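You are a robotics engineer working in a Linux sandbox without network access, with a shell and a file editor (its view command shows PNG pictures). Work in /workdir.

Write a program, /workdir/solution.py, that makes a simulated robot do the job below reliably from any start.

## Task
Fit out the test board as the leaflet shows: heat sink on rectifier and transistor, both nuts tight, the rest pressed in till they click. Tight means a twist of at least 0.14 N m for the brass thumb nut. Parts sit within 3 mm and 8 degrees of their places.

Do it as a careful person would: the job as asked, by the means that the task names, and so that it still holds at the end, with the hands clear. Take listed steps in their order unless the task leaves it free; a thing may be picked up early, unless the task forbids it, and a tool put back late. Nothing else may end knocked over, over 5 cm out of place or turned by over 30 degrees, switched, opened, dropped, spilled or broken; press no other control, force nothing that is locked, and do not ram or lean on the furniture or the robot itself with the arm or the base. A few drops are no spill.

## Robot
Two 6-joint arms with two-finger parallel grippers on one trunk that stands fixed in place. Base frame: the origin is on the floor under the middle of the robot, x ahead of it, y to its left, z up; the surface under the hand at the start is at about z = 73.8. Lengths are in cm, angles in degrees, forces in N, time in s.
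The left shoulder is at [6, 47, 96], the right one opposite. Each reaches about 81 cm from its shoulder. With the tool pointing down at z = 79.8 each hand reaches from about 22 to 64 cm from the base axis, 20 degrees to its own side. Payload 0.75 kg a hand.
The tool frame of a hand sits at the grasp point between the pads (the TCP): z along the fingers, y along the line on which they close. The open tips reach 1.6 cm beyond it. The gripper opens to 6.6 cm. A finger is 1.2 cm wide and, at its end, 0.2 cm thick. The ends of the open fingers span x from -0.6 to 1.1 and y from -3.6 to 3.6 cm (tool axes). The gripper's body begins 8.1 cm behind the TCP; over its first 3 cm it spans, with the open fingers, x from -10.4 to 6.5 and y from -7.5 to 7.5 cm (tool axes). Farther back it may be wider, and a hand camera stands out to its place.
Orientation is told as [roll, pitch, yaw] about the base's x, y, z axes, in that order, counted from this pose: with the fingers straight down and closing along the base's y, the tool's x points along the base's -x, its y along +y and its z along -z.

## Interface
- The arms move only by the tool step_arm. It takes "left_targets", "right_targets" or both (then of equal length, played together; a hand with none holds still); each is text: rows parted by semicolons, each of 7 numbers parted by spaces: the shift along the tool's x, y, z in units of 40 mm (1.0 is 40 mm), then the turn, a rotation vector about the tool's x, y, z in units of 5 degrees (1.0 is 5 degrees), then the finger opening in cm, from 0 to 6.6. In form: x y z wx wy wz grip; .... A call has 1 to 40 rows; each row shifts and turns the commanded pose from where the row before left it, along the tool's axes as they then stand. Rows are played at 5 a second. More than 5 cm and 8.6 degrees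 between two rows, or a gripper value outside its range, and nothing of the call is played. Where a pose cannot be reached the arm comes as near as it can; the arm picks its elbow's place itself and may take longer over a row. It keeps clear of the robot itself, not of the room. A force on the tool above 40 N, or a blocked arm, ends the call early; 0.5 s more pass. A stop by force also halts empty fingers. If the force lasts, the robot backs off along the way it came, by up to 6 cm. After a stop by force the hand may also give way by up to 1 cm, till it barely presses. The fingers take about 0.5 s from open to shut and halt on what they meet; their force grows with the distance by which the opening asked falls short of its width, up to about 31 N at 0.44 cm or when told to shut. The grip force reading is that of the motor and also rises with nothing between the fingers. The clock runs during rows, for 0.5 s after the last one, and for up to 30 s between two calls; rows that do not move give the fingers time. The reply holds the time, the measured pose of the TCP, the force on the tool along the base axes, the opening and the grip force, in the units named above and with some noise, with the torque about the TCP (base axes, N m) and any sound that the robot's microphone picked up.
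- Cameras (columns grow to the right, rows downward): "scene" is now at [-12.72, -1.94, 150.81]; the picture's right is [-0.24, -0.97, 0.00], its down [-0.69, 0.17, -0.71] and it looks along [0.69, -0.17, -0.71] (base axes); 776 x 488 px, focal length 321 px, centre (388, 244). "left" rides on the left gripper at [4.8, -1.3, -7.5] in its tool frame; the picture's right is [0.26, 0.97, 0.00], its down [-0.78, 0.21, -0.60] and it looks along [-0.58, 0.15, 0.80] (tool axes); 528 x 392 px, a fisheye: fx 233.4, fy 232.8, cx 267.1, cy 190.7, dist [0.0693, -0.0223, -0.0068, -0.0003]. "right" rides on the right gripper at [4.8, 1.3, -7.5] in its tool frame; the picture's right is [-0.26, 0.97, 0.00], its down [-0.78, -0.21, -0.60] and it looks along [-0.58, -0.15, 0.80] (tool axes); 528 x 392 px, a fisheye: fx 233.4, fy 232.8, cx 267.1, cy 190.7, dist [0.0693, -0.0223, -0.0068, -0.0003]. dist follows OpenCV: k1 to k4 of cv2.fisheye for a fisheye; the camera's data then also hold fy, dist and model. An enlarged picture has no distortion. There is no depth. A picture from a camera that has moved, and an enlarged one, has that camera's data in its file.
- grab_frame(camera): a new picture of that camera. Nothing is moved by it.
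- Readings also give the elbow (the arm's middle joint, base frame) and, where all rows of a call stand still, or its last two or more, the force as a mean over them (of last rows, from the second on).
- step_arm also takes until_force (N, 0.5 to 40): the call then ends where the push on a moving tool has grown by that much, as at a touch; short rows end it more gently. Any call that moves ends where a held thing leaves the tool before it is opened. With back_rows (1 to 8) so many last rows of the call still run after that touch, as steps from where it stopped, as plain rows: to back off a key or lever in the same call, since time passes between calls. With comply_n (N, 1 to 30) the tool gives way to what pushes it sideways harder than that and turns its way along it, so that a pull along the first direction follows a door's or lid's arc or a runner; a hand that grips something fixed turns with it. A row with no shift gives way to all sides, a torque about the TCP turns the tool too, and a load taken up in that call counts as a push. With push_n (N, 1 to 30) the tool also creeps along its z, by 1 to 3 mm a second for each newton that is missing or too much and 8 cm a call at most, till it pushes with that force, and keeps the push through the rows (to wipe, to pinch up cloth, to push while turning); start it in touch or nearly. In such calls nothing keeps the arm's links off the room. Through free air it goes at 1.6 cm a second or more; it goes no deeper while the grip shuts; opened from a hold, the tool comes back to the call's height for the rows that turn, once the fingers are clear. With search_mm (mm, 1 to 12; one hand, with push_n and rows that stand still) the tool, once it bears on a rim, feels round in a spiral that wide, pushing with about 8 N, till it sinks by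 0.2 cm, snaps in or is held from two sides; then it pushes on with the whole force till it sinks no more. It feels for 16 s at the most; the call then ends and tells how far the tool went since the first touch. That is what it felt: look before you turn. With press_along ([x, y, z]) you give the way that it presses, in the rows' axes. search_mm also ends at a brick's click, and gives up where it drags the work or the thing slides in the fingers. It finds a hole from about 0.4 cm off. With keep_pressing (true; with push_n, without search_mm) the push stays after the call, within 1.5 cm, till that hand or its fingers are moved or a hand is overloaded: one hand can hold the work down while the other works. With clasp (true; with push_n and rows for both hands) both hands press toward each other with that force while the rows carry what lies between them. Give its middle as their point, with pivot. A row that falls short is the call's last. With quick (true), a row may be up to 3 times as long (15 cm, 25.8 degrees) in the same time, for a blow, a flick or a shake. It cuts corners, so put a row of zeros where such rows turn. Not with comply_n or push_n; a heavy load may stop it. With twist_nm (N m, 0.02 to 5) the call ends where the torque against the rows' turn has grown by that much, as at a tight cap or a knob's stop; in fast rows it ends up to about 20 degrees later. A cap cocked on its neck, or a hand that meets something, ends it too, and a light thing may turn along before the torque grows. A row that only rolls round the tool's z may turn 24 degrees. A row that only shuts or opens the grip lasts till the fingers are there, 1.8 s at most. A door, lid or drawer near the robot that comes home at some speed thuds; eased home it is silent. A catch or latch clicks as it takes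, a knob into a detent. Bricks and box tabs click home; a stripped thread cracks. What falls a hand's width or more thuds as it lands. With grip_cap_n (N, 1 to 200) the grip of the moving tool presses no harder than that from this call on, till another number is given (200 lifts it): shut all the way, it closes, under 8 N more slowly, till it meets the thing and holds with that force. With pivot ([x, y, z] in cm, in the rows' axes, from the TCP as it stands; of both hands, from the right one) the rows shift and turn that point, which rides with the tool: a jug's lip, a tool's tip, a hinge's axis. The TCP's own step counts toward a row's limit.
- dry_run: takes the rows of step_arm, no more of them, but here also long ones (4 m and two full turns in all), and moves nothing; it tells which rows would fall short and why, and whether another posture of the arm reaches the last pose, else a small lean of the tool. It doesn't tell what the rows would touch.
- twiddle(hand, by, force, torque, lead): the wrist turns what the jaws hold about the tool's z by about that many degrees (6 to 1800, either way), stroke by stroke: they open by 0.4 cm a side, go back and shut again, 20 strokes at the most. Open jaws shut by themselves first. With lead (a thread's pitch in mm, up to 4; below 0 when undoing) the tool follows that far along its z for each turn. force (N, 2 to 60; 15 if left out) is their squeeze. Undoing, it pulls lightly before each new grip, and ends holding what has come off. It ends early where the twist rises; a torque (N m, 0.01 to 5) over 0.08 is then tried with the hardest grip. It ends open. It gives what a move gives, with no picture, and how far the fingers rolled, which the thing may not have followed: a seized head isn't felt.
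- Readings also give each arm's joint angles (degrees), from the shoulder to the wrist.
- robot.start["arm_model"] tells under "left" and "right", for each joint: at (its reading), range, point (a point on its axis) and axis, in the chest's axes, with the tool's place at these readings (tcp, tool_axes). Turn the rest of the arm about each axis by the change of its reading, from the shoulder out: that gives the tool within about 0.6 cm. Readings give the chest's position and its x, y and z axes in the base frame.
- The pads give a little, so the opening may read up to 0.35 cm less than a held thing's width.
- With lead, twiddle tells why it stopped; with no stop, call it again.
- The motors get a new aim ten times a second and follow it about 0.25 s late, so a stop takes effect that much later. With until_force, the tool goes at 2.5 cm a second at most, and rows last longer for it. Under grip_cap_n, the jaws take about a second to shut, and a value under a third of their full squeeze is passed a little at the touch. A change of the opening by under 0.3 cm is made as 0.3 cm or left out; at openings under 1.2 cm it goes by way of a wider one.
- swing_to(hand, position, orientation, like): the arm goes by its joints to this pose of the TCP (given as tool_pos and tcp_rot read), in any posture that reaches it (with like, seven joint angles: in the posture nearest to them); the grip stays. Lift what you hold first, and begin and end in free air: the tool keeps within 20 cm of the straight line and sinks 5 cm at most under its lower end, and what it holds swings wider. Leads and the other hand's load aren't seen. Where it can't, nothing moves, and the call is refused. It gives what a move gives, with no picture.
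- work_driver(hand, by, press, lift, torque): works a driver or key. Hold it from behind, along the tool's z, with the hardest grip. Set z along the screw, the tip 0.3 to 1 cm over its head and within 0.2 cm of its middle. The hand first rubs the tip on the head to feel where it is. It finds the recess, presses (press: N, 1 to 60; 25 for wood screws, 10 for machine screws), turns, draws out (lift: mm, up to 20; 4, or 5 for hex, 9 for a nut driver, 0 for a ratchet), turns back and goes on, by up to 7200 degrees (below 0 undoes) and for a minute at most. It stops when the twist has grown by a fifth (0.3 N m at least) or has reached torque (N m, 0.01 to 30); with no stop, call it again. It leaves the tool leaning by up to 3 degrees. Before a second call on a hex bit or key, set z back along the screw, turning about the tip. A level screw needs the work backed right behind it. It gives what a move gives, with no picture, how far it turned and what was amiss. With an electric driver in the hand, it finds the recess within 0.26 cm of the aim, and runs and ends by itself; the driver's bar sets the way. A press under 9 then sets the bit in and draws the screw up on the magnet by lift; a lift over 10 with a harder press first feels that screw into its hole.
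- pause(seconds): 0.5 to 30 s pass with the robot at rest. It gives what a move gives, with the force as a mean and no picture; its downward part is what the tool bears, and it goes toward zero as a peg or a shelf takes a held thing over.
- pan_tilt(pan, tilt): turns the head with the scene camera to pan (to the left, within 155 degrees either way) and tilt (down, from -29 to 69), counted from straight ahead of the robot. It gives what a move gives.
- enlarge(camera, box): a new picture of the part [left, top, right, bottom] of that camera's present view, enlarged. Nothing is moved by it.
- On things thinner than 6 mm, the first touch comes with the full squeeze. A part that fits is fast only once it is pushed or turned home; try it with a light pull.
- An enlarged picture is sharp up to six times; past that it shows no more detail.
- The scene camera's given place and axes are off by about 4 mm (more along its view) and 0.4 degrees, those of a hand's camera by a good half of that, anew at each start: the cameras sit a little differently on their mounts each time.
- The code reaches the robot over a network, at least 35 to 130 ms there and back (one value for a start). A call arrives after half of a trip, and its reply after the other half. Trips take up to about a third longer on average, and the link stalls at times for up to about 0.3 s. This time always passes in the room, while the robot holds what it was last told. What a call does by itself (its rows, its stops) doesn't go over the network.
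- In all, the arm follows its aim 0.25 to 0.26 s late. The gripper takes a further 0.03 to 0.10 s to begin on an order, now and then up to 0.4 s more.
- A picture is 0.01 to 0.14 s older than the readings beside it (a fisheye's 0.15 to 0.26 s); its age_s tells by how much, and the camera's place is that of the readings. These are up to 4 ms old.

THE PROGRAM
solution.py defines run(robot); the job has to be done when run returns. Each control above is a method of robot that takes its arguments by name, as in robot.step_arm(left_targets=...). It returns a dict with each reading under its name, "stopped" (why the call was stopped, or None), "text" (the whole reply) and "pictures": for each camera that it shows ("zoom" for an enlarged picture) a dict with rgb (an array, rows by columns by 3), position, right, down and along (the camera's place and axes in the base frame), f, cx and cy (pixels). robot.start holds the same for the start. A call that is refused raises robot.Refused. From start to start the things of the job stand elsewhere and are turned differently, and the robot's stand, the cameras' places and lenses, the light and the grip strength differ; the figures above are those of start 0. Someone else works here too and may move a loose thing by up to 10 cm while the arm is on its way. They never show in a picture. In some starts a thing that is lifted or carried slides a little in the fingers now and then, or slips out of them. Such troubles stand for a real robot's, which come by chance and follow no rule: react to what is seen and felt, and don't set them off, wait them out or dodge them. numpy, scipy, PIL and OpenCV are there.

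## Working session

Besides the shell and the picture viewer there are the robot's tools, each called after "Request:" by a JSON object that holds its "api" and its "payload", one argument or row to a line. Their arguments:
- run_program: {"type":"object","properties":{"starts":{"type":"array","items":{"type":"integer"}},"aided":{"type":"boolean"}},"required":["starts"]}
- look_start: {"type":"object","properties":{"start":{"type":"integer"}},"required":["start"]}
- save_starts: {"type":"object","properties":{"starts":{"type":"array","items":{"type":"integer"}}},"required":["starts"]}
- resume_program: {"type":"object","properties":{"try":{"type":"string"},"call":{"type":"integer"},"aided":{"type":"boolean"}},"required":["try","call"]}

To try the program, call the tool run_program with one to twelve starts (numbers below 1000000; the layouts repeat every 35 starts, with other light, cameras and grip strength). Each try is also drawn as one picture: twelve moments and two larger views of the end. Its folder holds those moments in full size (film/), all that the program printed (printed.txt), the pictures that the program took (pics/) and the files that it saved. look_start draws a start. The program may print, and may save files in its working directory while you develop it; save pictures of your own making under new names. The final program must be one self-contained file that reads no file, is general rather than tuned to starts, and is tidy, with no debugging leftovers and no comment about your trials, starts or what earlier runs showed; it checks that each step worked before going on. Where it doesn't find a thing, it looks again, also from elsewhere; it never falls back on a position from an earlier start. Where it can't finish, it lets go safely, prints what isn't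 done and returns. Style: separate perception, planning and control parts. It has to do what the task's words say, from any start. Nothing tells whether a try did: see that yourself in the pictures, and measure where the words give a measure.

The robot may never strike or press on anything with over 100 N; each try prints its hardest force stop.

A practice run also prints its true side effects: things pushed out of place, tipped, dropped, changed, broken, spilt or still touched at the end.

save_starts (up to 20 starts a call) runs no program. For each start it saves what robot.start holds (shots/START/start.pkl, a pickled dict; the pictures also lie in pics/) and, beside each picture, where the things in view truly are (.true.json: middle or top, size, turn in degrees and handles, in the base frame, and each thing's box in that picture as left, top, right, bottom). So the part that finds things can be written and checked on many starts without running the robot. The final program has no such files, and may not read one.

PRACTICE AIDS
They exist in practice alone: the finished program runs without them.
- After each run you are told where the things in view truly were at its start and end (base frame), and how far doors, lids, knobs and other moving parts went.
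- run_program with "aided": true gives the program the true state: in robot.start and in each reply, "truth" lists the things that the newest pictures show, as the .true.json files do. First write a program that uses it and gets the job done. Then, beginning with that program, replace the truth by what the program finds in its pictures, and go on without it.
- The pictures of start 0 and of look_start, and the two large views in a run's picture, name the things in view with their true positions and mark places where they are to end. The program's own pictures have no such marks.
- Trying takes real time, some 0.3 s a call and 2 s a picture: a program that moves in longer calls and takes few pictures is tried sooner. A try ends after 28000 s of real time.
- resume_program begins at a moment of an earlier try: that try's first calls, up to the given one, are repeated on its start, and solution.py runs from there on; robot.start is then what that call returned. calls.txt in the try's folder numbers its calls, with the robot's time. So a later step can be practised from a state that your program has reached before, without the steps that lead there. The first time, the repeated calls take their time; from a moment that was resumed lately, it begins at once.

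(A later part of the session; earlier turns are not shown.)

```bash
cd /workdir; cat src/c_models.py
```

```text
# =============================================================================================
# Models: the gripper, the parts and the board
# =============================================================================================

TIP = np.array([0.28, 0.0, 1.6])
TIP_HALF_WIDTH = 0.44
FULL_OPENING = 6.6
CAMERA_PLACES = {"left": (4.77, -1.27, -7.5), "right": (4.77, 1.27, -7.5)}


def prism(sections):
    """Solid through rectangles, each given as (z, x from, x to, y from, y to)."""
    return Solid([(x, y, z) for z, x0, x1, y0, y1 in sections for x in (x0, x1) for y in (y0, y1)])


def finger(side):
    """A shut finger in the tool frame: blade, knuckle and carriage."""
    end, waist = (1.6, -0.16, 0.72, 0.0, 0.18), (-4.1, -2.4, 2.0, 0.5, 2.4)
    pieces = ([end, waist], [waist, (-5.2, -2.9, 3.1, 0.6, 2.6), (-6.5, -2.9, 3.1, 0.7, 2.6)],
              [(-6.5, -2.1, 2.1, 0.7, 2.6), (-8.3, -2.1, 2.1, 0.7, 2.6)])
    return [prism([(z, x0, x1, side * y0, side * y1) for z, x0, x1, y0, y1 in piece]) for piece in pieces]


FINGERS = {side: finger(side) for side in (-1, 1)}
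PALM = [prism([(-8.1, -2.2, 2.2, -7.6, 7.6), (-11.0, -2.2, 2.2, -7.6, 7.6)]),
        prism([(-11.0, -3.0, 3.0, -3.0, 3.0), (-23.0, -3.0, 3.0, -3.0, 3.0)]),
        prism([(-9.5, -10.4, -5.0, -2.4, 2.4), (-11.7, -11.3, -2.0, -2.4, 2.4), (-14.0, -8.5, -2.0, -2.4, 2.4)])]
LENS = prism([(-7.0, 4.6, 5.8, -2.3, 2.3), (-8.2, 2.0, 6.6, -2.6, 2.6), (-9.4, 2.0, 6.0, -2.6, 2.6)])

BLACK, GREY, BROWN = (45, 45, 45), (180, 180, 180), (150, 80, 45)
BRASS, ORANGE, YELLOW = (200, 140, 25), (240, 145, 45), (250, 215, 50)
PURPLE, BLUE, TEAL, RED = (140, 65, 180), (55, 110, 210), (50, 180, 170), (230, 65, 55)
SPOTS = np.array(list(itertools.product((-0.62, 0.0, 0.62), repeat=3)))


class Kind:
    """A kind of part, with its origin in the middle of its foot, z up and x along its length.

    folds tells how many turns about z leave it the same (0: any). Each grip gives the point midway
    between two spots that can be pinched, the x and y from there to one of them, and how much it is shunned.
    """

    def __init__(self, name, size, solids, folds, grips, drawn=None, lines=()):
        self.name, self.size, self.solids, self.folds, self.grips = name, np.array(size, float), solids, folds, grips
        self.shape = Shape(drawn or solids, lines, 0.2 if drawn else 0.12)
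        self.coarse = Shape(solids, lines, 0.3 if drawn else 0.25)
        self.colour = max(solids, key=lambda solid: (solid.colour != BLACK, solid.hull.volume)).colour
        self.lid = name.endswith("can")
        self.marked = len(solids) == 1
        self.bleed = {BLACK: 0.2, GREY: 0.0}.get(self.colour, 0.7)
        self.spots = [solid.middle + (solid.corners.max(0) - solid.middle) * SPOTS for solid in solids]
        self.corners = np.vstack([solid.corners for solid in solids])
        self.middle, self.span = UP * size[2] / 2, norm(size)
        count = folds or 24
        self.alike = np.array([pose(turn("z", 360 * i / count)) for i in range(count)])
        self.upended = pose(turn("x", 180), 2 * self.middle)

    def nearest_like(self, T, other):
        """Of the poses that look the same as T, the one turned most like another."""
        relative = T[:3, :3].T @ other[:3, :3]
        angle = math.degrees(math.atan2(relative[1, 0] - relative[0, 1], relative[0, 0] + relative[1, 1]))
        step = 360 / self.folds if self.folds else 1e-3
        return T @ pose(turn("z", round(angle / step) * step))

    def levelled(self, T):
        """A round part's pose spun about its axis till its x is level."""
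        return T if self.folds else T @ pose(turn("z", math.degrees(math.atan2(-T[2, 0], T[2, 1]))))

    def coloured_spots(self, eye):
        """Colour of each solid, with those spots inside it that no solid of another colour hides."""
        for solid, spots in zip(self.solids, self.spots):
            for other in self.solids:
                if other.colour != solid.colour:
                    spots = spots[~other.hides(spots, eye)]
            yield solid.colour, spots


def hole_lines(diameter, at):
    rim = circle(diameter, 12)
    return [(a + at, b + at, UP, -unit(a + b), RIDGE) for a, b in zip(rim, np.roll(rim, -1, 0))]


def heat_sink():
    plate = block((13.4, 3.6, 0.4), UP * 0.2, GREY)
    fins = [block((5.0, 0.22, 2.1), (0, y, 1.45), GREY) for y in np.linspace(-1.7, 1.7, 8)]
    holes = hole_lines(0.6, (-5.6, 0, 0.4)) + hole_lines(0.6, (5.6, 0, 0.4))
    return Kind("heat sink", (13.4, 3.6, 2.5), [plate, block((5.0, 3.6, 2.1), UP * 1.45, GREY)], 2,
                box_grips(1.3, 5.0, 3.6), [plate] + fins, holes)


def box_grips(height, length, width, cost=0.0):
    """Grips on a box's faces, and on opposite upright edges."""
    at, x, y = UP * height, length / 2, width / 2
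    return [(at, x, 0.0, cost), (at, 0.0, y, cost), (at, x - 0.03, y - 0.03, cost + 1.2),
            (at, x - 0.03, 0.03 - y, cost + 1.2)]


def box_kind(name, size, colour, height, folds=2, more_grips=()):
    return Kind(name, size, [block(size, UP * size[2] / 2, colour, 0.08)], folds,
                box_grips(height, *size[:2]) + list(more_grips))


def flat_kind(name, size, colour, folds):
    """A low box that needs no push, so it may also be held high up and near one side."""
    x, y = size[0] / 2, size[1] / 2
    aside = [grip for k in (-1, 1) for grip in (((0, k * (y - 0.42), 1.0), x, 0.0, 0.6),
                                                ((k * (x - 0.42), 0, 1.0), 0.0, y, 0.6))]
    return box_kind(name, size, colour, 0.8, folds, box_grips(1.05, *size[:2], 0.3) + aside)


def can_kind(name, diameter, height, colour, grip_height):
    return Kind(name, (diameter, diameter, height), [drum(diameter, height, UP * height / 2, colour, radius=0.05)], 0,
                [(UP * grip_height, diameter / 2, 0.0, 0.0)])


KINDS = {kind.name: kind for kind in (
    flat_kind("rectifier", (2.8, 2.8, 1.2), BROWN, 4),
    flat_kind("transistor", (3.6, 2.4, 1.2), BLACK, 2),
    heat_sink(),
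    Kind("nut", (2.1, 2.1, 1.2), [drum(2.08, 0.85, UP * 0.775, BRASS), drum(1.3, 0.4, UP * 0.2, BRASS)], 0,
         [(UP * 0.78, 1.05, 0.0, 0.0)]),
    Kind("transformer", (2.4, 2.2, 2.6), [block((2.4, 2.2, 0.8), UP * 0.4, BLACK, 0.05),
                                          block((2.44, 0.84, 1.8), UP * 1.7, BLACK, 0.03),
                                          block((1.68, 2.2, 1.56), UP * 1.6, ORANGE, 0.3)], 2,
         [(UP * 1.6, 1.2, 0.0, 0.0), (UP * 1.55, 0.0, 1.1, 0.1)]),
    box_kind("grey capacitor", (3.6, 2.2, 3.0), GREY, 1.7),
    box_kind("black capacitor", (3.6, 1.6, 2.6), BLACK, 1.55),
    Kind("choke", (3.2, 2.0, 3.8), [block((3.2, 2.0, 0.8), UP * 0.4, BLACK, 0.1),
                                    drum(2.8, 1.42, UP * 2.3, ORANGE, "y", 0.15)], 2,
         [(UP * 2.3, 1.5, 0.0, 0.0), (UP * 3.0, 0.0, 0.75, 0.3)] + box_grips(2.3, 3.0, 1.5)[2:]),
    can_kind("purple can", 1.25, 2.1, PURPLE, 1.3),
    can_kind("blue can", 1.6, 2.6, BLUE, 1.5),
    box_kind("relay", (2.1, 1.7, 2.0), TEAL, 1.3),
    box_kind("yellow capacitor", (2.6, 1.3, 2.1), YELLOW, 1.3),
    can_kind("buzzer", 1.5, 1.5, BLACK, 1.05),
    Kind("control card", (4.4, 1.0, 3.4), [block((4.4, 1.0, 0.8), UP * 0.4, BLUE),
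                                           block((4.4, 0.28, 2.6), UP * 2.1, BLUE),
                                           block((2.2, 0.2, 0.9), (0, -0.24, 2.06), BLACK)], 1,
         [(UP * 1.25, 2.2, 0.0, 0.0), (UP * 2.7, 0.0, 0.15, 0.3)]),
    box_kind("fuse carrier", (3.0, 1.2, 1.8), RED, 1.2),
)}

# What the leaflet shows: the number of the step, the kind of part, its place on the board, and how it is fixed.
LAID, SCREWED, CLICKED = "laid", "screwed", "clicked"
LEAFLET = (
    (2, "rectifier", (-5.4, 6.0, 0.0), LAID),
    (2, "transistor", (-1.0, 6.0, 0.0), LAID),
    (3, "heat sink", (-3.0, 6.0, 1.2), LAID),
    (4, "nut", (-8.6, 6.0, 1.6), SCREWED),
    (4, "nut", (2.6, 6.0, 1.6), SCREWED),
    (5, "choke", (8.0, 6.0, 0.0), CLICKED),
    (5, "transformer", (8.2, 1.2, 0.0), CLICKED),
    (5, "grey capacitor", (3.0, 1.2, 0.0), CLICKED),
    (5, "black capacitor", (-2.4, 1.2, 0.0), CLICKED),
    (5, "black capacitor", (-7.6, 1.2, 0.0), CLICKED),
    (6, "purple can", (8.4, -2.8, 0.0), CLICKED),
    (6, "blue can", (4.7, -2.8, 0.0), CLICKED),
    (6, "blue can", (1.0, -2.8, 0.0), CLICKED),
    (6, "relay", (-3.4, -2.8, 0.0), CLICKED),
    (6, "yellow capacitor", (-8.0, -2.8, 0.0), CLICKED),
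    (7, "buzzer", (6.0, -6.2, 0.0), CLICKED),
    (7, "control card", (-1.0, -6.2, 0.0), CLICKED),
    (7, "fuse carrier", (-7.6, -6.2, 0.0), CLICKED),
)
TABLE_HEIGHT, FLOOR_GUESS = 73.8, 73.72
BOARD_HEIGHT = 75.56
BOARD_FRAME = (23.6, 19.1)
WALL, STUD_DIAMETER, STUD_HEIGHT = 0.32, 0.5, 2.6
PITCH, FLUTES = 0.08, 16


class Place:
    """Where a part belongs, in the board's frame: x to the right, y to the back, z up from its face."""

    def __init__(self, step, name, at, fixing):
        self.step, self.kind, self.at, self.fixing = step, KINDS[name], np.array(at), fixing
        self.pose = pose(None, at)
        self.wall_height = 0.0 if at[2] else 0.36 if fixing == LAID else 0.59
        self.entry = self.wall_height or STUD_HEIGHT - at[2]

    def rim(self, out, height):
        """Corners of the part's outline, widened by out, at a height over the board."""
        size = self.kind.size
        if self.kind.folds == 0:
            corners = circle(size[0] + 2 * out, 24)
        else:
            corners = np.array([[-1, -1, 0], [1, -1, 0], [1, 1, 0], [-1, 1, 0]]) * (size / 2 + out)
        return corners + self.at + UP * height

    def wall_lines(self):
        """Outer top edges of the socket's white wall."""
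        corners = self.rim(WALL, self.wall_height)
        return [(a, b, UP, unit(np.cross(b - a, UP)), GRADED) for a, b in zip(corners, np.roll(corners, -1, 0))]

    def wall(self):
        return Solid(np.vstack([self.rim(WALL, 0.0), self.rim(WALL, self.wall_height)]))


PLACES = list(itertools.starmap(Place, LEAFLET))
SOCKETS = [place for place in PLACES if place.wall_height]
BOARD_SHAPE = Shape([], [line for place in SOCKETS for line in place.wall_lines()], 0.2)


class Part:
    """A part and its pose when last seen, with the close views of it there and how sure it is which end is its top."""

    def __init__(self, kind, T, sureness=0.0):
        self.kind, self.pose, self.sureness = kind, T, sureness
        self.views, self.support, self.leaning = [], 0.0, False
        self.place = None

    @property
    def well_known(self):
        """Whether one view fitted very well or two agreed, and it is clear which end is its top."""
        return len(self.views) > (self.support < 0.85) and self.sureness >= 0.9

    def sits_at(self, T, highest):
        miss = difference(self.kind.nearest_like(self.pose, T), T)
        return norm(miss[:2]) < 0.3 and -0.3 < miss[2] < highest and norm(miss[3:]) < 6

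    @property
    def centre(self):
        return apply(self.pose, self.kind.middle)

    @property
    def corners(self):
        return apply(self.pose, self.kind.corners)


def standing(kind, rot):
    """The pose of a part, turned so, that touches a level top at z = 0 with its middle over the origin."""
    middle = rot @ kind.middle
    return pose(rot, (-middle[0], -middle[1], -(kind.corners @ rot[2]).min()))


def usual(kind, rest):
    """Whether a way to rest is upright or the lowest."""
    return rest[2, 2] > 0.9 or rest is RESTS[kind][0]


def resting_poses(kind):
    """The ways a part can rest on a level top, lowest first."""
    hull = Solid(kind.corners)
    ways = {}
    for down in (-UP, (0, 1, 0), (0, -1, 0), UP, (1, 0, 0), (-1, 0, 0)):
        towards = hull.planes[:, :3] @ down
        facing = hull.planes[towards > 0.9]
        normal = facing[np.argmax((facing[:, :3] @ kind.middle + facing[:, 3]) / (facing[:, :3] @ down)), :3]
        normal = np.array(down, float) if kind.folds == 0 else normal
        if any(angle_between(T[:3, :3] @ normal, other) < 10 for other in ways for T in kind.alike):
            continue
        ways[tuple(normal)] = standing(kind, Rotation.align_vectors([-UP], [normal])[0].as_matrix())
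    return sorted(ways.values(), key=lambda T: round(apply(T, kind.middle)[2], 1))


def ways_to_lie(kind):
    """Resting poses at all headings, without those that would look the same, and whether each is a usual one."""
    count = 12 * math.ceil(norm(kind.size[:2]) / 1.9)
    ways = {}
    for rest, heading in itertools.product(RESTS[kind], np.arange(count) * 360 / count):
        T = pose(turn("z", heading)) @ rest
        looks = [np.r_[corners.mean(0), np.cov(corners.T).ravel(), (corners[:, :2] ** 4).mean() * (kind.folds > 0)]
                 for corners in (apply(T, solid.corners) for solid in kind.solids)]
        ways.setdefault(tuple(np.round(np.ravel(looks) + 1e-6, 3)), (T, usual(kind, rest)))
    return list(ways.values())


def laid_flat(kind, T):
    """A pose turned about the part's middle into the nearest way to rest on a level top."""
    T = kind.levelled(T)
    up = max(((rest @ alike)[2, :3] for rest in RESTS[kind] for alike in kind.alike), key=lambda up: up @ T[2, :3])
    rot = Rotation.align_vectors([UP], [T[:3, :3] @ up])[0].as_matrix() @ T[:3, :3]
    return pose(rot, apply(T, kind.middle) - rot @ kind.middle)


RESTS = {kind: resting_poses(kind) for kind in KINDS.values()}
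WAYS_TO_LIE = {kind: ways_to_lie(kind) for kind in KINDS.values()}
STUDS = [place.at * (1, 1, 0) for place in PLACES if place.fixing == SCREWED]
BOARD_BODIES = ([block((*BOARD_FRAME, 2.0), -UP)] + [place.wall() for place in SOCKETS]
                + [drum(STUD_DIAMETER, STUD_HEIGHT, at + UP * STUD_HEIGHT / 2) for at in STUDS])
DECK_FRONT, DECK_HEIGHT = 17.4, 83.6
PEDESTAL_FRONT, PEDESTAL_SIDE, PEDESTAL_HEIGHT = 15.0, 37.0, 92.0
CLUTTER_BEHIND, CLUTTER_SLOPE, CLUTTER_HEIGHT = 12.5, 1.7, 104.0
```

```bash
cd /workdir; cat src/k_skills.py
```

```text
# =============================================================================================
# Control: handling parts
# =============================================================================================

class Hold:
    """A part between an arm's fingers; grip is its pose in the tool's frame, first_grip that since it last slid."""

    def __init__(self, arm, part, grip, width):
        self.arm, self.part, self.width = arm, part, width
        self.grip = self.first_grip = grip

    def follow(self):
        self.part.pose = self.arm.tool @ self.grip

    def tool_for(self, T, height=0.0):
        """The tool's pose with which the part is at a pose, or so far over it."""
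        return shifted(T, UP * height) @ inverse(self.grip)

    @property
    def firm(self):
        return abs(self.arm.width - self.width + 0.1) < 0.45 * min(1.0, self.width)


class Worker:
    """The skills: moving about, picking parts up, setting them down and fixing them in their places."""

    PARKING = {"left": pose(TOOL_DOWN, (30.0, 44.0, 105.0)), "right": pose(TOOL_DOWN, (30.0, -44.0, 105.0))}
    TOUCH, NUDGE, PRESSES, HARD_PRESS = 2.5, 7.0, (15.0, 21.0, 27.0), 33.0
    GENTLE_GRIP, FULL_GRIP = 8.0, 200.0

    def __init__(self, rig, arms, scene, planner):
        self.rig, self.arms, self.scene, self.planner = rig, arms, scene, planner
        self.hold, self.wrenches, self.nuts_tight, self.clicked = None, {}, False, set()

    def terrain(self):
        """Everything but a held part; a blanket lies over the table while no part is known."""
        parts = self.scene.others(self.hold and self.hold.part)
        return Terrain(self.rig.board, parts, TABLE_HEIGHT + 5.0 * (not self.scene.parts))

    def parked(self, arm):
        return norm(arm.tool[:3, 3] - self.PARKING[arm.hand][:3, 3]) < 6

    def park(self, arm):
        """Takes an arm out of the way, where it also sheds the drift that many calls leave in its commanded pose."""
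        q = arm.chain.posture(self.PARKING[arm.hand])
        if not self.parked(arm):
            self.go(arm, q, FULL_OPENING)
        if arm.calls > 10:
            arm.swing(q)

    def clear_view(self):
        for arm in self.arms.values():
            self.park(arm)

    def go(self, arm, q, opening=None):
        points = [finger_points(arm.width), finger_points(opening or arm.width), PALM_POINTS]
        if self.hold and self.hold.arm is arm:
            points.append(apply(self.hold.grip, skin(self.hold.part.kind.solids, 0.5)))
        if arm.chain.room(q) < -4:
            raise Mishap("a pose is out of reach")
        arm.follow(route(arm.chain, arm.q, q, self.terrain(), np.vstack(points)), opening=opening)

    def travel(self, arm, q, opening=None):
        """Takes an arm to a posture over all things, with the other arm out of the way."""
        for other in self.arms.values():
            if other is not arm or arm.calls > 40 and not self.hold:
                self.park(other)
        self.go(arm, q, opening)

    def close_look(self, point, span, axis=None, shunned=()):
        """Takes a hand's camera to a point, and returns the view."""
        hand, q = self.planner.viewpoint(point, span, self.terrain(), self.arms, axis, shunned)
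        self.travel(self.arms[hand], q, FULL_OPENING)
        return self.scene.look(hand, point, span + 4.0)

    def inspect(self, part):
        """Looks at a part closely, from more sides if need be, till it is clear how it lies."""
        eyes = [view.eye for view in part.views]
        for _ in range(4):
            view = self.close_look(part.centre, part.kind.span, part.pose[:3, 2] if part.sureness < 1 else None, eyes)
            self.scene.examine(part, view)
            eyes.append(view.eye)
            if part.well_known:
                return

    def pick(self, part, transfer):
        """Takes hold of a part. False if it turns out to lie otherwise than was planned for."""
        arm, kind = self.arms[transfer.hand], part.kind
        tool = transfer.start @ transfer.grasp
        height = part.corners[:, 2].max() + 1.3 - apply(tool, TIP)[2]
        opening = min(FULL_OPENING, transfer.width + self.planner.ROOM_TO_PICK)
        self.travel(arm, arm.chain.posture(shifted(tool, UP * height)), opening)
        self.scene.examine(part, self.scene.look_at(arm.hand, part))
        start = kind.nearest_like(part.pose, transfer.start)
        change = difference(start, transfer.start)
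        if norm(change[:3]) > 0.5 or norm(change[3:]) > 8:
            return False
        tool = start @ transfer.grasp
        arm.follow(arm.line(shifted(tool, UP * height), tool))
        for _ in range(2):
            miss = apply(arm.tool, TIP) - apply(tool, TIP)
            if 0.15 < norm(miss) < 0.45:
                arm.follow(arm.line(tool))
        note("arrive", miss, difference(arm.tool, tool)[3:])  #DEV
        part.views = []
        if norm(miss) > 0.45:
            raise Mishap(f"the fingers didn't get down around the {kind.name}")
        for squeeze in (self.GENTLE_GRIP, self.FULL_GRIP):
            arm.set_fingers(0.0, grip_cap_n=squeeze)
            note("width", squeeze, arm.width, round(transfer.width, 2), arm.reply[arm.hand + "_grasp_force"])  #DEV
            grip = inverse(arm.tool) @ start
            grip[1, 3] -= apply(grip @ transfer.grasp, TIP)[1]
            hold, width = Hold(arm, part, grip, transfer.width), arm.width
            if not hold.firm:
                arm.set_fingers(opening, grip_cap_n=self.FULL_GRIP)
                raise Mishap(f"the fingers closed to {width:.1f} cm on the {kind.name}")
        self.hold = hold
        return True

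    def carry(self, T, height):
        """Takes the held part to a height over a pose and looks how it now sits in the fingers."""
        hold = self.hold
        self.travel(hold.arm, hold.arm.chain.posture(hold.tool_for(T, height)))
        hold.follow()
        if not hold.firm:
            raise Mishap(f"the {hold.part.kind.name} has slipped")
        self.scene.see_held(hold)
        if not np.isfinite(self.planner.cost_to_leave(hold, T[None], self.terrain())[0]):
            note("would collide or not reach")  #DEV
            if self.planner.strain(hold.arm.hand, hold.tool_for(T, 0.6)) == np.inf:
                raise Mishap(f"the {hold.part.kind.name} has turned in the fingers")

    def lower(self, T, top, bottom, force):
        """Lowers the held part gently between two heights over a pose, and tells how far from that pose it stops."""
        hold, arm = self.hold, self.hold.arm
        above = hold.tool_for(T, top)
        clear = shifted(arm.tool, UP * max(0.0, top - difference(arm.tool @ hold.grip, T)[2]))
        path = [arm.line(clear, above, above, step=0.3), arm.line(hold.tool_for(T, bottom), step=0.15, start=above)]
        arm.bear_down(np.vstack(path), force)
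        hold.follow()
        if not hold.firm:
            raise Mishap(f"the {hold.part.kind.name} has slipped")
        return difference(hold.part.pose, T)[:3]

    def release(self, room):
        """Opens the fingers and lifts them off the part."""
        hold, arm = self.hold, self.hold.arm
        arm.relax()
        hold.follow()
        arm.set_fingers(min(FULL_OPENING, hold.width + room))
        self.hold = None
        arm.rise(hold.part.corners[:, 2].max() + 1.5 - apply(arm.tool, TIP)[2])

    def put_down(self, T):
        """Sets the held part on the table and sees how it stands."""
        hold = self.hold
        self.carry(T, 1.6)
        off = self.lower(T, 0.6, -0.15, 1.5)
        note("put down", off)  #DEV
        if off[2] > 0.6:
            raise Mishap(f"the {hold.part.kind.name} met something over the table")
        self.release(self.planner.ROOM_TO_PICK)
        self.scene.examine(hold.part, self.scene.look_at(hold.arm.hand, hold.part))

    def set_aside(self):
        """Sets the held part down at a free spot: in a way that it can rest or, failing that, as it is held."""
        hold, kind = self.hold, self.hold.part.kind
        hold.arm.rise(2.5)
        hold.follow()
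        self.scene.see_held(hold)
        terrain = self.terrain()
        poses = (np.array(self.planner.staging_poses(kind, terrain, RESTS[kind]))[:, None] @ kind.alike).reshape(-1, 4, 4)
        costs = self.planner.cost_to_leave(hold, poses, terrain)
        if not np.isfinite(costs.min()):
            poses = np.array(self.planner.staging_poses(kind, terrain, [standing(kind, hold.part.pose[:3, :3])]))
            costs = self.planner.cost_to_leave(hold, poses, terrain)
        if not np.isfinite(costs.min()):
            raise Mishap(f"there is no way to set the {kind.name} down")
        self.put_down(poses[costs.argmin()])

    def touch_rim(self, seat, entry):
        """Sets the held part down beside the opening; tells its height there, and how far it drifted on the way."""
        aside = 0.45 * unit(self.hold.arm.tool[:3, 1] * (1, 1, 0))
        for level in entry - np.array([0.0, 0.2, 0.4]):
            off = self.lower(shifted(seat, aside), level + 0.45, level - 0.2, self.TOUCH)
            note(" rim", aside[:2], "->", off[:2], "z %.2f" % (off[2] - entry), truth(self.hold.part))  #DEV
            if level - 0.22 < off[2] < entry + 0.45:
                return off[2], off * (0.4, 0.4, 0)
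        raise Mishap(f"the {self.hold.part.kind.name} doesn't come to rest where it should")

    def feel_way_in(self, place, goal):
        """Brings the held part into the mouth of its socket or onto its studs, and returns its seat's pose."""
        hold, arm = self.hold, self.hold.arm
        seat = self.rig.board @ goal
        self.carry(seat, place.entry + 1.6)
        enough = min(0.33, 0.75 * place.entry)
        for _ in range(3):
            arm.follow(arm.line(shifted(arm.tool, UP * 0.3), hold.tool_for(seat, place.entry + 0.6)))
            hold.follow()
            fit = self.scene.see_over_board(hold)
            frame = hold.part.pose @ inverse(fit.pose)
            seat = frame @ goal
            hunch = Hunch(frame[:3, :3] @ fit.covariance[:3, :3] @ frame[:3, :3].T)
            rim, drift = self.touch_rim(seat, place.entry)
            for count in range(6):
                aim = hunch.best_aim()
                above = shifted(seat, aim - drift)
                off = self.lower(above, rim + 0.4, rim - 0.12, self.TOUCH) + aim - drift
                note(" peck", aim[:2], "->", off[:2], "drop %.2f" % (rim - off[2]), difference(hold.part.pose, seat)[3:], truth(hold.part, place))  #DEV
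                if 0.08 < rim - off[2] < enough:
                    push = self.NUDGE if place.fixing == CLICKED else self.TOUCH
                    arm.bear_down(arm.line(hold.tool_for(above, rim - 0.45), step=0.15), push)
                    hold.follow()
                    off = difference(hold.part.pose, seat)[:3]
                    note("  on", off[:2], "drop %.2f" % (rim - off[2]), truth(hold.part, place))  #DEV
                    enough = max(0.2, enough - 0.04 * (count > 0))
                if rim - off[2] > enough:
                    return shifted(seat, off * (1, 1, 0) + UP * (rim - place.entry))
                hunch.add_miss(off)
                rim = min(max(rim, off[2] - 0.1), place.entry + 0.3)
                drift += (off - aim) * (1, 1, 0) / (count + 3)
        raise Mishap(f"the {hold.part.kind.name} didn't go into its place")

    def sink(self, seat, force, kept=0.0):
        """Pushes the held part on down to its seat, and tells how high over that it stays."""
        hold, arm = self.hold, self.hold.arm
        arm.bear_down(arm.line(hold.tool_for(seat, -0.05), step=0.15), force, 3, kept)
        hold.follow()
        note(" sink", force, difference(hold.part.pose, seat), arm.sounds, truth(hold.part))  #DEV
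        return difference(hold.part.pose, seat)[2]

    def set_in(self, place, goal, force):
        """Brings the held part all the way into its place, and returns its seat's pose."""
        for _ in range(3):
            seat = self.feel_way_in(place, goal)
            if self.sink(seat, force) < (0.22 if place.fixing == LAID else 0.3):
                return seat
            self.hold.arm.rise(place.entry + 0.5)
        raise Mishap(f"the {place.kind.name} doesn't go down in its place")

    def check_seat(self, part, place, hand):
        """Looks from a hand, and then from the head with the arms out of the way, whether a part is in its place."""
        views = [self.scene.board_view(hand, part.centre, part.kind.span + 7.0)]
        self.clear_view()
        if not self.scene.see_in_place(part, place, views + [self.scene.board_overview()]):
            raise Mishap(f"the {part.kind.name} isn't seen in its place")

    def lay(self, place, goal):
        part, arm = self.hold.part, self.hold.arm
        self.set_in(place, goal, self.TOUCH)
        self.release(self.planner.ROOM_TO_FREE)
        self.check_seat(part, place, arm.hand)

    def click(self, place, goal):
        """Presses the held part in, no harder than it needs; a last push on its top follows if the grip won't do."""
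        part, arm = self.hold.part, self.hold.arm
        arm.sounds = []
        try:
            seat, kept = self.set_in(place, goal, self.NUDGE + 2.0), self.NUDGE
            for force in self.PRESSES:
                if not arm.heard_click:
                    self.sink(seat, force, kept)
                    kept = force
        except Mishap:
            if not arm.heard_click:
                raise
        self.release(self.planner.ROOM_TO_FREE)
        arm.regain()
        if arm.heard_click:
            part.pose = self.rig.board @ goal
            self.clicked.add(place)
        else:
            self.check_seat(part, place, arm.hand)
            if not self.press_top(part, place):
                raise Mishap(f"the {part.kind.name} didn't click")

    def press_top(self, part, place):
        """Pushes on the top of a part in its place with shut fingers; True if it clicks."""
        for shift in (0.0, 0.25):
            hand, tool = self.planner.pusher(part, self.terrain(), shift)
            arm = self.arms[hand]
            self.travel(arm, arm.chain.posture(shifted(tool, UP * 1.5)), 0.0)
            arm.follow(arm.line(shifted(tool, UP * 0.4)))
            arm.sounds, kept = [], 0.0
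            for force in (self.PRESSES[1], self.HARD_PRESS):
                if not arm.heard_click:
                    arm.bear_down(arm.line(shifted(tool, -UP * 0.15), step=0.15), force, 4, kept)
                    note(" top", force, difference(arm.tool, tool), arm.sounds, truth(part))  #DEV
                    kept = force
            arm.relax()
            arm.rise(2.0)
            if arm.heard_click:
                self.clicked.add(place)
                return True
        return False

    def screw(self, place, goal):
        """Puts the held nut on its stud."""
        nut, arm = self.hold.part, self.hold.arm
        self.feel_way_in(place, goal)
        arm.bear_down(arm.line(shifted(arm.tool, -UP * 0.15)), self.TOUCH)
        self.release(self.planner.ROOM_TO_PICK)
        self.take_on(nut, place)

    def take_on(self, nut, place):
        self.wrenches[place], self.nuts_tight = Wrench(self, nut, place), False

    def fix_as_it_sits(self, part, place):
        """Finishes a part that is found in its place already; False if it isn't there or has to be set in anew."""
        if not part.sits_at(self.rig.board @ place.pose, 0.75 if place.fixing == SCREWED else 0.3):
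            return False
        if place.fixing == SCREWED:
            self.take_on(part, place)
        return place.fixing != CLICKED or place in self.clicked or self.press_top(part, place)

    def tighten_nuts(self):
        """Tightens both nuts by turns, for one alone would lever the heat sink off the parts under it."""
        first, second = self.wrenches.values()
        first.run_down()
        second.run_down()
        second.tighten(3)
        first.tighten(3)
        second.tighten(5)
        self.nuts_tight = True


class Wrench:
    """Turns a nut on its stud stroke by stroke, and keeps count of how high it stands over the heat sink."""

    FIRST_THREAD, NEARLY_DOWN, DOWN = 0.53, 0.08, 0.05
    TWIST = 0.18

    def __init__(self, worker, nut, place):
        self.worker, self.scene, self.nut, self.place = worker, worker.scene, nut, place
        self.foot = apply(worker.rig.board, place.at)
        self.height, self.shift = self.FIRST_THREAD, np.zeros(3)
        self.stalls = 0
        self.ratchet = self.arm = None
        self.seen_height()

    def seen_height(self):
        self.worker.clear_view()
        height = self.scene.see_nut(self.nut, self.place, [self.scene.board_overview()])
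        note("nut height", height, self.height, truth(self.nut))  #DEV
        if height is None:
            raise Mishap("the nut isn't seen on its stud")
        return height

    def approach(self):
        """Brings the open fingers down around the nut."""
        worker = self.worker
        self.ratchet = worker.planner.ratchet(self.foot, Terrain(worker.rig.board, self.scene.others(self.nut)))
        self.arm = arm = worker.arms[self.ratchet.hand]
        middle = self.ratchet.poses(2 * self.ratchet.step, self.height)[1]
        worker.travel(arm, arm.chain.posture(shifted(middle, UP * 1.8)), self.ratchet.opening)
        self.shift = apply(self.scene.board_view(arm.hand, self.nut.centre, 12.0)[1], self.place.at) - self.foot
        arm.follow(arm.line(shifted(middle, self.shift + UP * 0.5)))

    def stroke(self, angle):
        """Takes the nut, turns it by up to an angle and lets go."""
        arm, ratchet = self.arm, self.ratchet
        tools = pose(None, self.shift) @ ratchet.poses(angle, self.height)
        way_back = pose(None, self.shift + UP * (max(self.height, 0.0) + 0.3)) @ ratchet.between(arm.tool, tools[0])
        arm.follow(paced(arm.chain.posture(np.concatenate([way_back, tools[:1]]))), familiar=True)
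        for _ in range(3):
            miss = apply(arm.tool, TIP) - apply(tools[0], TIP)
            if norm(miss) < 0.25:
                break
            arm.follow(arm.line(shifted(tools[0], UP * 0.4), tools[0]))
        path = paced(arm.chain.posture(tools))
        push, twist = 2.0 * (self.height > self.FIRST_THREAD - PITCH), self.TWIST * (self.height < self.DOWN)
        path = np.vstack([path, path[-1]])
        aims = arm.aims(path, [arm.chain.torques(q, push, twist) for q in path])
        arm.set_fingers(0.0)
        if abs(arm.width - self.nut.kind.size[0]) > 0.55:
            arm.set_fingers(ratchet.opening)
            raise Mishap("the fingers don't find the nut on its stud")
        try:
            arm.play(aims)
            self.stalls += self.height < self.DOWN
        except Mishap as mishap:
            print("A stroke on the nut ended early:", mishap)
        note("stroke", "miss", miss, "end", difference(arm.tool, tools[-1])[[0, 1, 2, 5]], "w", arm.width, "Mz", arm.reply[arm.hand + "_moment"][2], "h %.3f" % self.height, (truth(self.nut) or "")[15:])  #DEV
        arm.set_fingers(ratchet.opening)
        self.height -= PITCH * ratchet.step * (len(tools) - 1) / 360
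        if arm.astray or arm.calls > 80:
            arm.regain()
            self.approach()

    def run_down(self):
        """Turns the nut down till it is seen to be just short of the heat sink."""
        for _ in range(4):
            if self.height < self.NEARLY_DOWN + 0.01:
                return
            self.approach()
            while self.height > self.NEARLY_DOWN + 0.005:
                self.stroke((self.height - self.NEARLY_DOWN) / PITCH * 360)
            self.arm.rise(2.5)
            seen = self.seen_height()
            self.height = seen - 0.05 if seen > self.NEARLY_DOWN + 0.15 else self.height
        raise Mishap("the nut doesn't run down its stud")

    def tighten(self, stalls):
        """Turns the nut on till it has withstood the hardest grip in so many strokes in a row.

        Each stroke ends half a flute on, so the flutes show whether the nut has followed.
        """
        if self.stalls >= stalls:
            return
        self.approach()
        before = self.scene.see_flutes(self.nut, self.arm.hand)
        while self.stalls < stalls:
            if self.height < -0.3:
                raise Mishap("the nut doesn't get tight")
            flutes = 0.5 if self.stalls or self.ratchet.stroke < 1.5 * 360 / FLUTES else 1.5
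            self.stroke(flutes * 360 / FLUTES)
            after = self.scene.see_flutes(self.nut, self.arm.hand)
            note("flutes", flutes, "%.1f" % (np.degrees(np.angle(after * np.conj(before))) / FLUTES), "%.1f" % abs(after), (truth(self.nut) or "")[5:])  #DEV
            if abs(np.angle(after * np.conj(before))) > 0.9:
                self.stalls = 0
            before = after
        self.arm.rise(2.5)
```

```bash
cd /workdir; cat src/m_job.py src/j_arm.py
```

```text
# =============================================================================================
# The job
# =============================================================================================

class Job:
    """Works through the leaflet, and gets over mishaps by looking again and trying anew."""

    TRIES_IN_A_ROW, TRIES_IN_ALL = 8, 40

    def __init__(self, robot):
        self.troubles = (Mishap, robot.Refused, ValueError)
        self.rig = Rig(robot.start)
        self.arms = {hand: Arm(robot, self.rig, hand) for hand in HANDS}
        self.scene = Scene(robot, self.rig, self.arms)
        self.planner = Planner(self.rig)
        self.worker = Worker(self.rig, self.arms, self.scene, self.planner)
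        self.prepared = self.checked = False

    @property
    def open_places(self):
        return [place for place in PLACES if all(part.place is not place for part in self.scene.parts)]

    def prepare(self):
        """Clears the view, finds the board, calibrates both arms against it and finds the parts."""
        for hand, arm in self.arms.items():
            arm.swing(arm.chain.posture(Worker.PARKING[hand]))
        self.scene.find_board()
        for hand, arm in self.arms.items():
            seen = 0
            for q in self.planner.board_views(hand):
                self.worker.travel(arm, q)
                seen += self.scene.sight_board(hand)
            if seen < 2:
                raise Mishap(f"the {hand} hand's camera doesn't show the board")
        self.survey()
        self.prepared = True

    def survey(self):
        self.worker.clear_view()
        pictures = self.scene.overview()
        self.scene.survey(pictures)
        if self.scene.missing():
            self.scene.search(pictures, anyhow=True)
        note("survey: missing", [kind.name for kind in self.scene.missing()])  #DEV

    def scan(self, kind):
        """Goes over the table with the hands' cameras till a part of a kind turns up."""
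        for point in self.scene.scan_points():
            try:
                view = self.worker.close_look(point, 18.0)
            except Unreachable:
                continue
            self.scene.search([Features(view, point)], anyhow=True)
            if self.scene.loose(kind):
                return
        raise Mishap(f"no {kind.name} is found")

    def part_for(self, place):
        """A loose part of the right kind; of two, the left one goes to the left place."""
        if not self.scene.loose(place.kind):
            self.survey()
        if not self.scene.loose(place.kind):
            self.scan(place.kind)
        parts = sorted(self.scene.loose(place.kind), key=lambda part: -part.centre[1])
        places = sorted((other for other in self.open_places if other.kind is place.kind), key=lambda other: other.at[0])
        there = [part for part in parts if norm(part.centre - apply(self.rig.board, place.at)) < 2.0]
        return there[0] if there else parts[min(places.index(place), len(parts) - 1)]

    def bring(self, place):
        """Takes a part to a place, regrasping it on the table as needed, and fixes it there."""
        worker, part = self.worker, self.part_for(place)
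        fix = {LAID: worker.lay, SCREWED: worker.screw, CLICKED: worker.click}[place.fixing]
        for _ in range(7):
            if not part.views or part.sureness < 0.9:
                worker.inspect(part)
            if worker.fix_as_it_sits(part, place):
                break
            transfer = self.planner.first_transfer(part, self.rig.board @ place.pose, self.scene.others(part))
            if worker.pick(part, transfer):
                if transfer.final:
                    fix(place, inverse(self.rig.board) @ transfer.end)
                    break
                worker.put_down(transfer.end)
        else:
            raise Mishap(f"the {place.kind.name} keeps lying wrong")
        part.place = place

    def free_hands(self):
        """Sets down what is still held, and takes both arms out of the way."""
        worker, hold = self.worker, self.worker.hold
        for arm in self.arms.values():
            if arm.astray and not (hold and hold.arm is arm and hold.firm):
                arm.set_fingers(min(max(arm.width + 0.8, 3.0), FULL_OPENING), grip_cap_n=Worker.FULL_GRIP)
            arm.regain()
        if hold and hold.firm:
            worker.set_aside()
        elif hold:
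            worker.hold = None
            self.scene.forget(hold.part)
        worker.clear_view()

    def recover(self):
        """Frees the hands after a mishap, notes where they were, and looks at the board and the table anew."""
        for hand, arm in self.arms.items():
            if not self.worker.parked(arm):
                self.planner.failures.setdefault(hand, []).append(arm.tool)
        self.free_hands()
        self.scene.review()
        self.survey()

    def advance(self):
        """Does the next thing that the leaflet asks for; at the end, looks whether all is still in place."""
        step = [place for place in self.open_places if place.step == self.open_places[0].step]
        if not self.prepared:
            self.prepare()
        elif (not step or step[0].fixing == CLICKED) and not self.worker.nuts_tight:
            self.worker.tighten_nuts()
        elif step:
            self.bring(self.planner.next_place(step, [part for part in self.scene.parts if part.place]))
        else:
            self.worker.clear_view()
            self.scene.review()
            self.checked = not self.open_places

    def build(self):
        in_a_row = in_all = 0
        while not self.checked and in_a_row < self.TRIES_IN_A_ROW and in_all < self.TRIES_IN_ALL:
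            try:
                if in_a_row and self.prepared:
                    self.recover()
                self.advance()
                in_a_row, self.planner.failures = 0, {}
                on_progress(self)  #DEV
            except self.troubles as trouble:
                in_a_row, in_all = in_a_row + 1, in_all + 1
                print("Trouble:", trouble)
                on_mishap(self)  #DEV

    def give_up(self):
        """Lets go safely and tells what isn't done."""
        for _ in range(2 * self.prepared):
            try:
                self.free_hands()
            except self.troubles as trouble:
                print("Trouble:", trouble)
        undone = [f"{place.kind.name} not in place" for place in self.open_places]
        undone += ["nuts not tight"] * (not self.worker.nuts_tight)
        print("Not done:", ", ".join(undone) or "the last check of the board")


def run(robot):
    job = Job(robot)
    job.build()
    if job.checked:
        print("The board is fitted out.")
    else:
        job.give_up()


# =============================================================================================
# Control: one arm
# =============================================================================================

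class Arm:
    """Moves an arm by rows, leading each joint by what friction, weight and a wanted push take away.

    What is still missed at the end of a free move goes into a bias, which holds near that place.
    """

    PLAY = np.array([0.28, 0.77, 0.40, 0.12, 0.13, 0.30])
    SAG = np.array([0.0, 0.16, 0.15, 0.8, 0.5, 0.0])
    GIVE = np.array([0.6, 0.21, 0.21, 1.12, 0.54, 1.4])

    def __init__(self, robot, rig, hand):
        self.robot, self.hand = robot, hand
        self.chain, self.nominal = rig.chains[hand], rig.nominal[hand]
        self.opening = FULL_OPENING
        self.bias, self.doubt = np.zeros(6), 3.0
        self.play_of_joints = self.PLAY.copy()
        self.sounds, self.astray, self.calls = [], False, 0
        self.read(robot.start)
        self.command = self.nominal.forward(self.q)

    def read(self, reply):
        self.reply = reply
        self.q = self.nominal.joints(read_tool(reply, self.hand), read_joints(reply, self.hand))
        self.width = reply[self.hand + "_width"]
        self.sounds += re.findall("snap|pop", "".join(re.findall("heard.*", reply.get("text", ""))))

    @property
    def tool(self):
        return self.chain.forward(self.q)

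    @property
    def heard_click(self):
        """Whether a catch has taken, and not let go again, since the list of sounds was last emptied."""
        return self.sounds[-1:] == ["snap"]

    def aim(self, q, way=0.0, load=0.0):
        """The command that takes the joints to q, coming this way (per joint 1, -1, or 0 to rest there)."""
        aim = q + way * self.play_of_joints - self.SAG * self.chain.weight(q) + self.GIVE * load
        return nudged(self.nominal.forward(np.clip(aim, self.nominal.low, self.nominal.high)), self.bias)

    def swing(self, q):
        """A move by the joints through free air, after which the commanded pose is known exactly."""
        self.bias, self.doubt = np.zeros(6), 3.0
        T = self.aim(q)
        angles = Rotation.from_matrix(T[:3, :3] @ TOOL_DOWN).as_euler("xyz", degrees=True)
        self.read(self.robot.swing_to(hand=self.hand, position=T[:3, 3].tolist(), orientation=angles.tolist(),
                                      like=np.insert(q, 2, 0.0).tolist()))
        self.command, self.astray, self.calls = T, False, 0

    def play(self, aims, openings=None, **options):
        """Sends commanded poses as rows."""
        openings = [self.opening] * len(aims) if openings is None else openings
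        rows, last = [], self.command
        for aim, opening in zip(aims, openings):
            start, step = last, difference(aim, last)
            count = 1 + int(max(norm(step[:3]) / 4.6, norm(step[3:]) / 8.2))
            for i in range(count):
                between = nudged(start, step * (i + 1) / count)
                relative = inverse(last) @ between
                rows.append((between, np.r_[relative[:3, 3] / 4, to_rotvec(relative[:3, :3]) / 5, opening]))
                last = between
        for first in range(0, len(rows), 40):
            batch = rows[first:first + 40]
            text = ";".join(" ".join("%.5f" % value for value in row) for _, row in batch)
            self.read(self.robot.step_arm(**{self.hand + "_targets": text}, **options))
            self.command, self.opening, self.calls = batch[-1][0], batch[-1][1][6], self.calls + 1
            trouble = self.reply["stopped"] or "".join(re.findall("out of reach.*", self.reply["text"]))
            if trouble:
                self.command, self.astray = self.nominal.forward(self.q), True
                raise Mishap(f"the {self.hand} arm stopped: {trouble}")

    def aims(self, path, loads=None):
        """Commands for joint postures, one a row, each with the torques that the joints are to give."""
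        aims, last, way = [], self.q, np.zeros(6)
        for i, q in enumerate(path):
            moving = np.abs(q - last) > 0.03
            way, last = np.where(moving, np.sign(q - last), way), np.where(moving, q, last)
            aims.append(self.aim(q, way, 0.0 if loads is None else loads[i]))
        return aims

    def follow(self, path, opening=None, familiar=False):
        """Goes through joint postures and comes to rest at the last, in free air; a new opening is taken halfway.

        familiar tells that the bias was learnt there.
        """
        path = [self.chain.eased(q) for q in path]
        goal = self.nominal.forward(path[-1])
        change = difference(goal, self.nominal.forward(self.q))
        distance = 0.0 if familiar else norm(change[:3]) + norm(change[3:]) / 3
        self.bias *= max(0.0, 1 - distance / 60)
        self.doubt = min(3.0, self.doubt + (0.1 if familiar else 0.03) + (distance / 12) ** 2)
        aims = self.aims(path)
        aims += aims[-1:] * 2 + [self.aim(path[-1])]
        self.play(aims, [self.opening if opening is None or 2 * i < len(path) else opening for i in range(len(aims))])
        self.learn_play(*self.nominal.posture(np.array(aims[-2:]))[:, 0])
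        gain = self.doubt / (self.doubt + 1)
        self.bias += gain * np.clip(difference(goal, self.nominal.forward(self.q)), -0.6, 0.6)
        self.doubt *= 1 - gain

    def learn_play(self, leading, resting):
        """Learns the waist's play from how far it stayed behind the last command that led it."""
        if abs(leading - resting) > 0.05:
            behind = np.clip(np.sign(leading - resting) * (leading - self.q[0]), 0.1, 0.5)
            self.play_of_joints[0] += 0.08 * (behind - self.play_of_joints[0])

    def bear_down(self, path, force, rows=3, kept=0.0):
        """Goes through joint postures, keeping one downward push at the fingertips, and then builds up another."""
        path = [self.chain.eased(q) for q in path]
        forces = np.r_[np.full(len(path), kept), np.linspace(kept, force, rows + 1)[1:], force]
        self.play(self.aims(path + path[-1:] * (rows + 1), np.outer(forces, self.chain.torques(path[-1], 1.0))))

    def line(self, *poses, step=0.5, start=None):
        """Postures along straight ways through tool poses."""
        tools, start = [], self.tool if start is None else start
        for T in poses:
            change = difference(T, start)
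            count = max(1, math.ceil(max(norm(change[:3]), norm(change[3:]) / 4) / step))
            tools += [nudged(start, change * (i + 1) / count) for i in range(count)]
            start = T
        path = self.chain.posture(np.array(tools))
        if not np.isfinite(path).all():
            raise Mishap("a pose is out of reach")
        return path

    def rise(self, height):
        self.follow(self.line(shifted(self.tool, UP * height)))

    def relax(self):
        """Takes all push off the tool where it stands."""
        self.play([self.aim(self.q)] * 2)

    def regain(self):
        """After a stop, whose commanded pose isn't told, rises into free air and takes up a known one."""
        if self.astray:
            self.rise(4.0)
            self.swing(self.chain.posture(shifted(self.tool, UP)))

    def set_fingers(self, opening, **options):
        self.play([self.command] * 3, [opening] * 3, **options)
```

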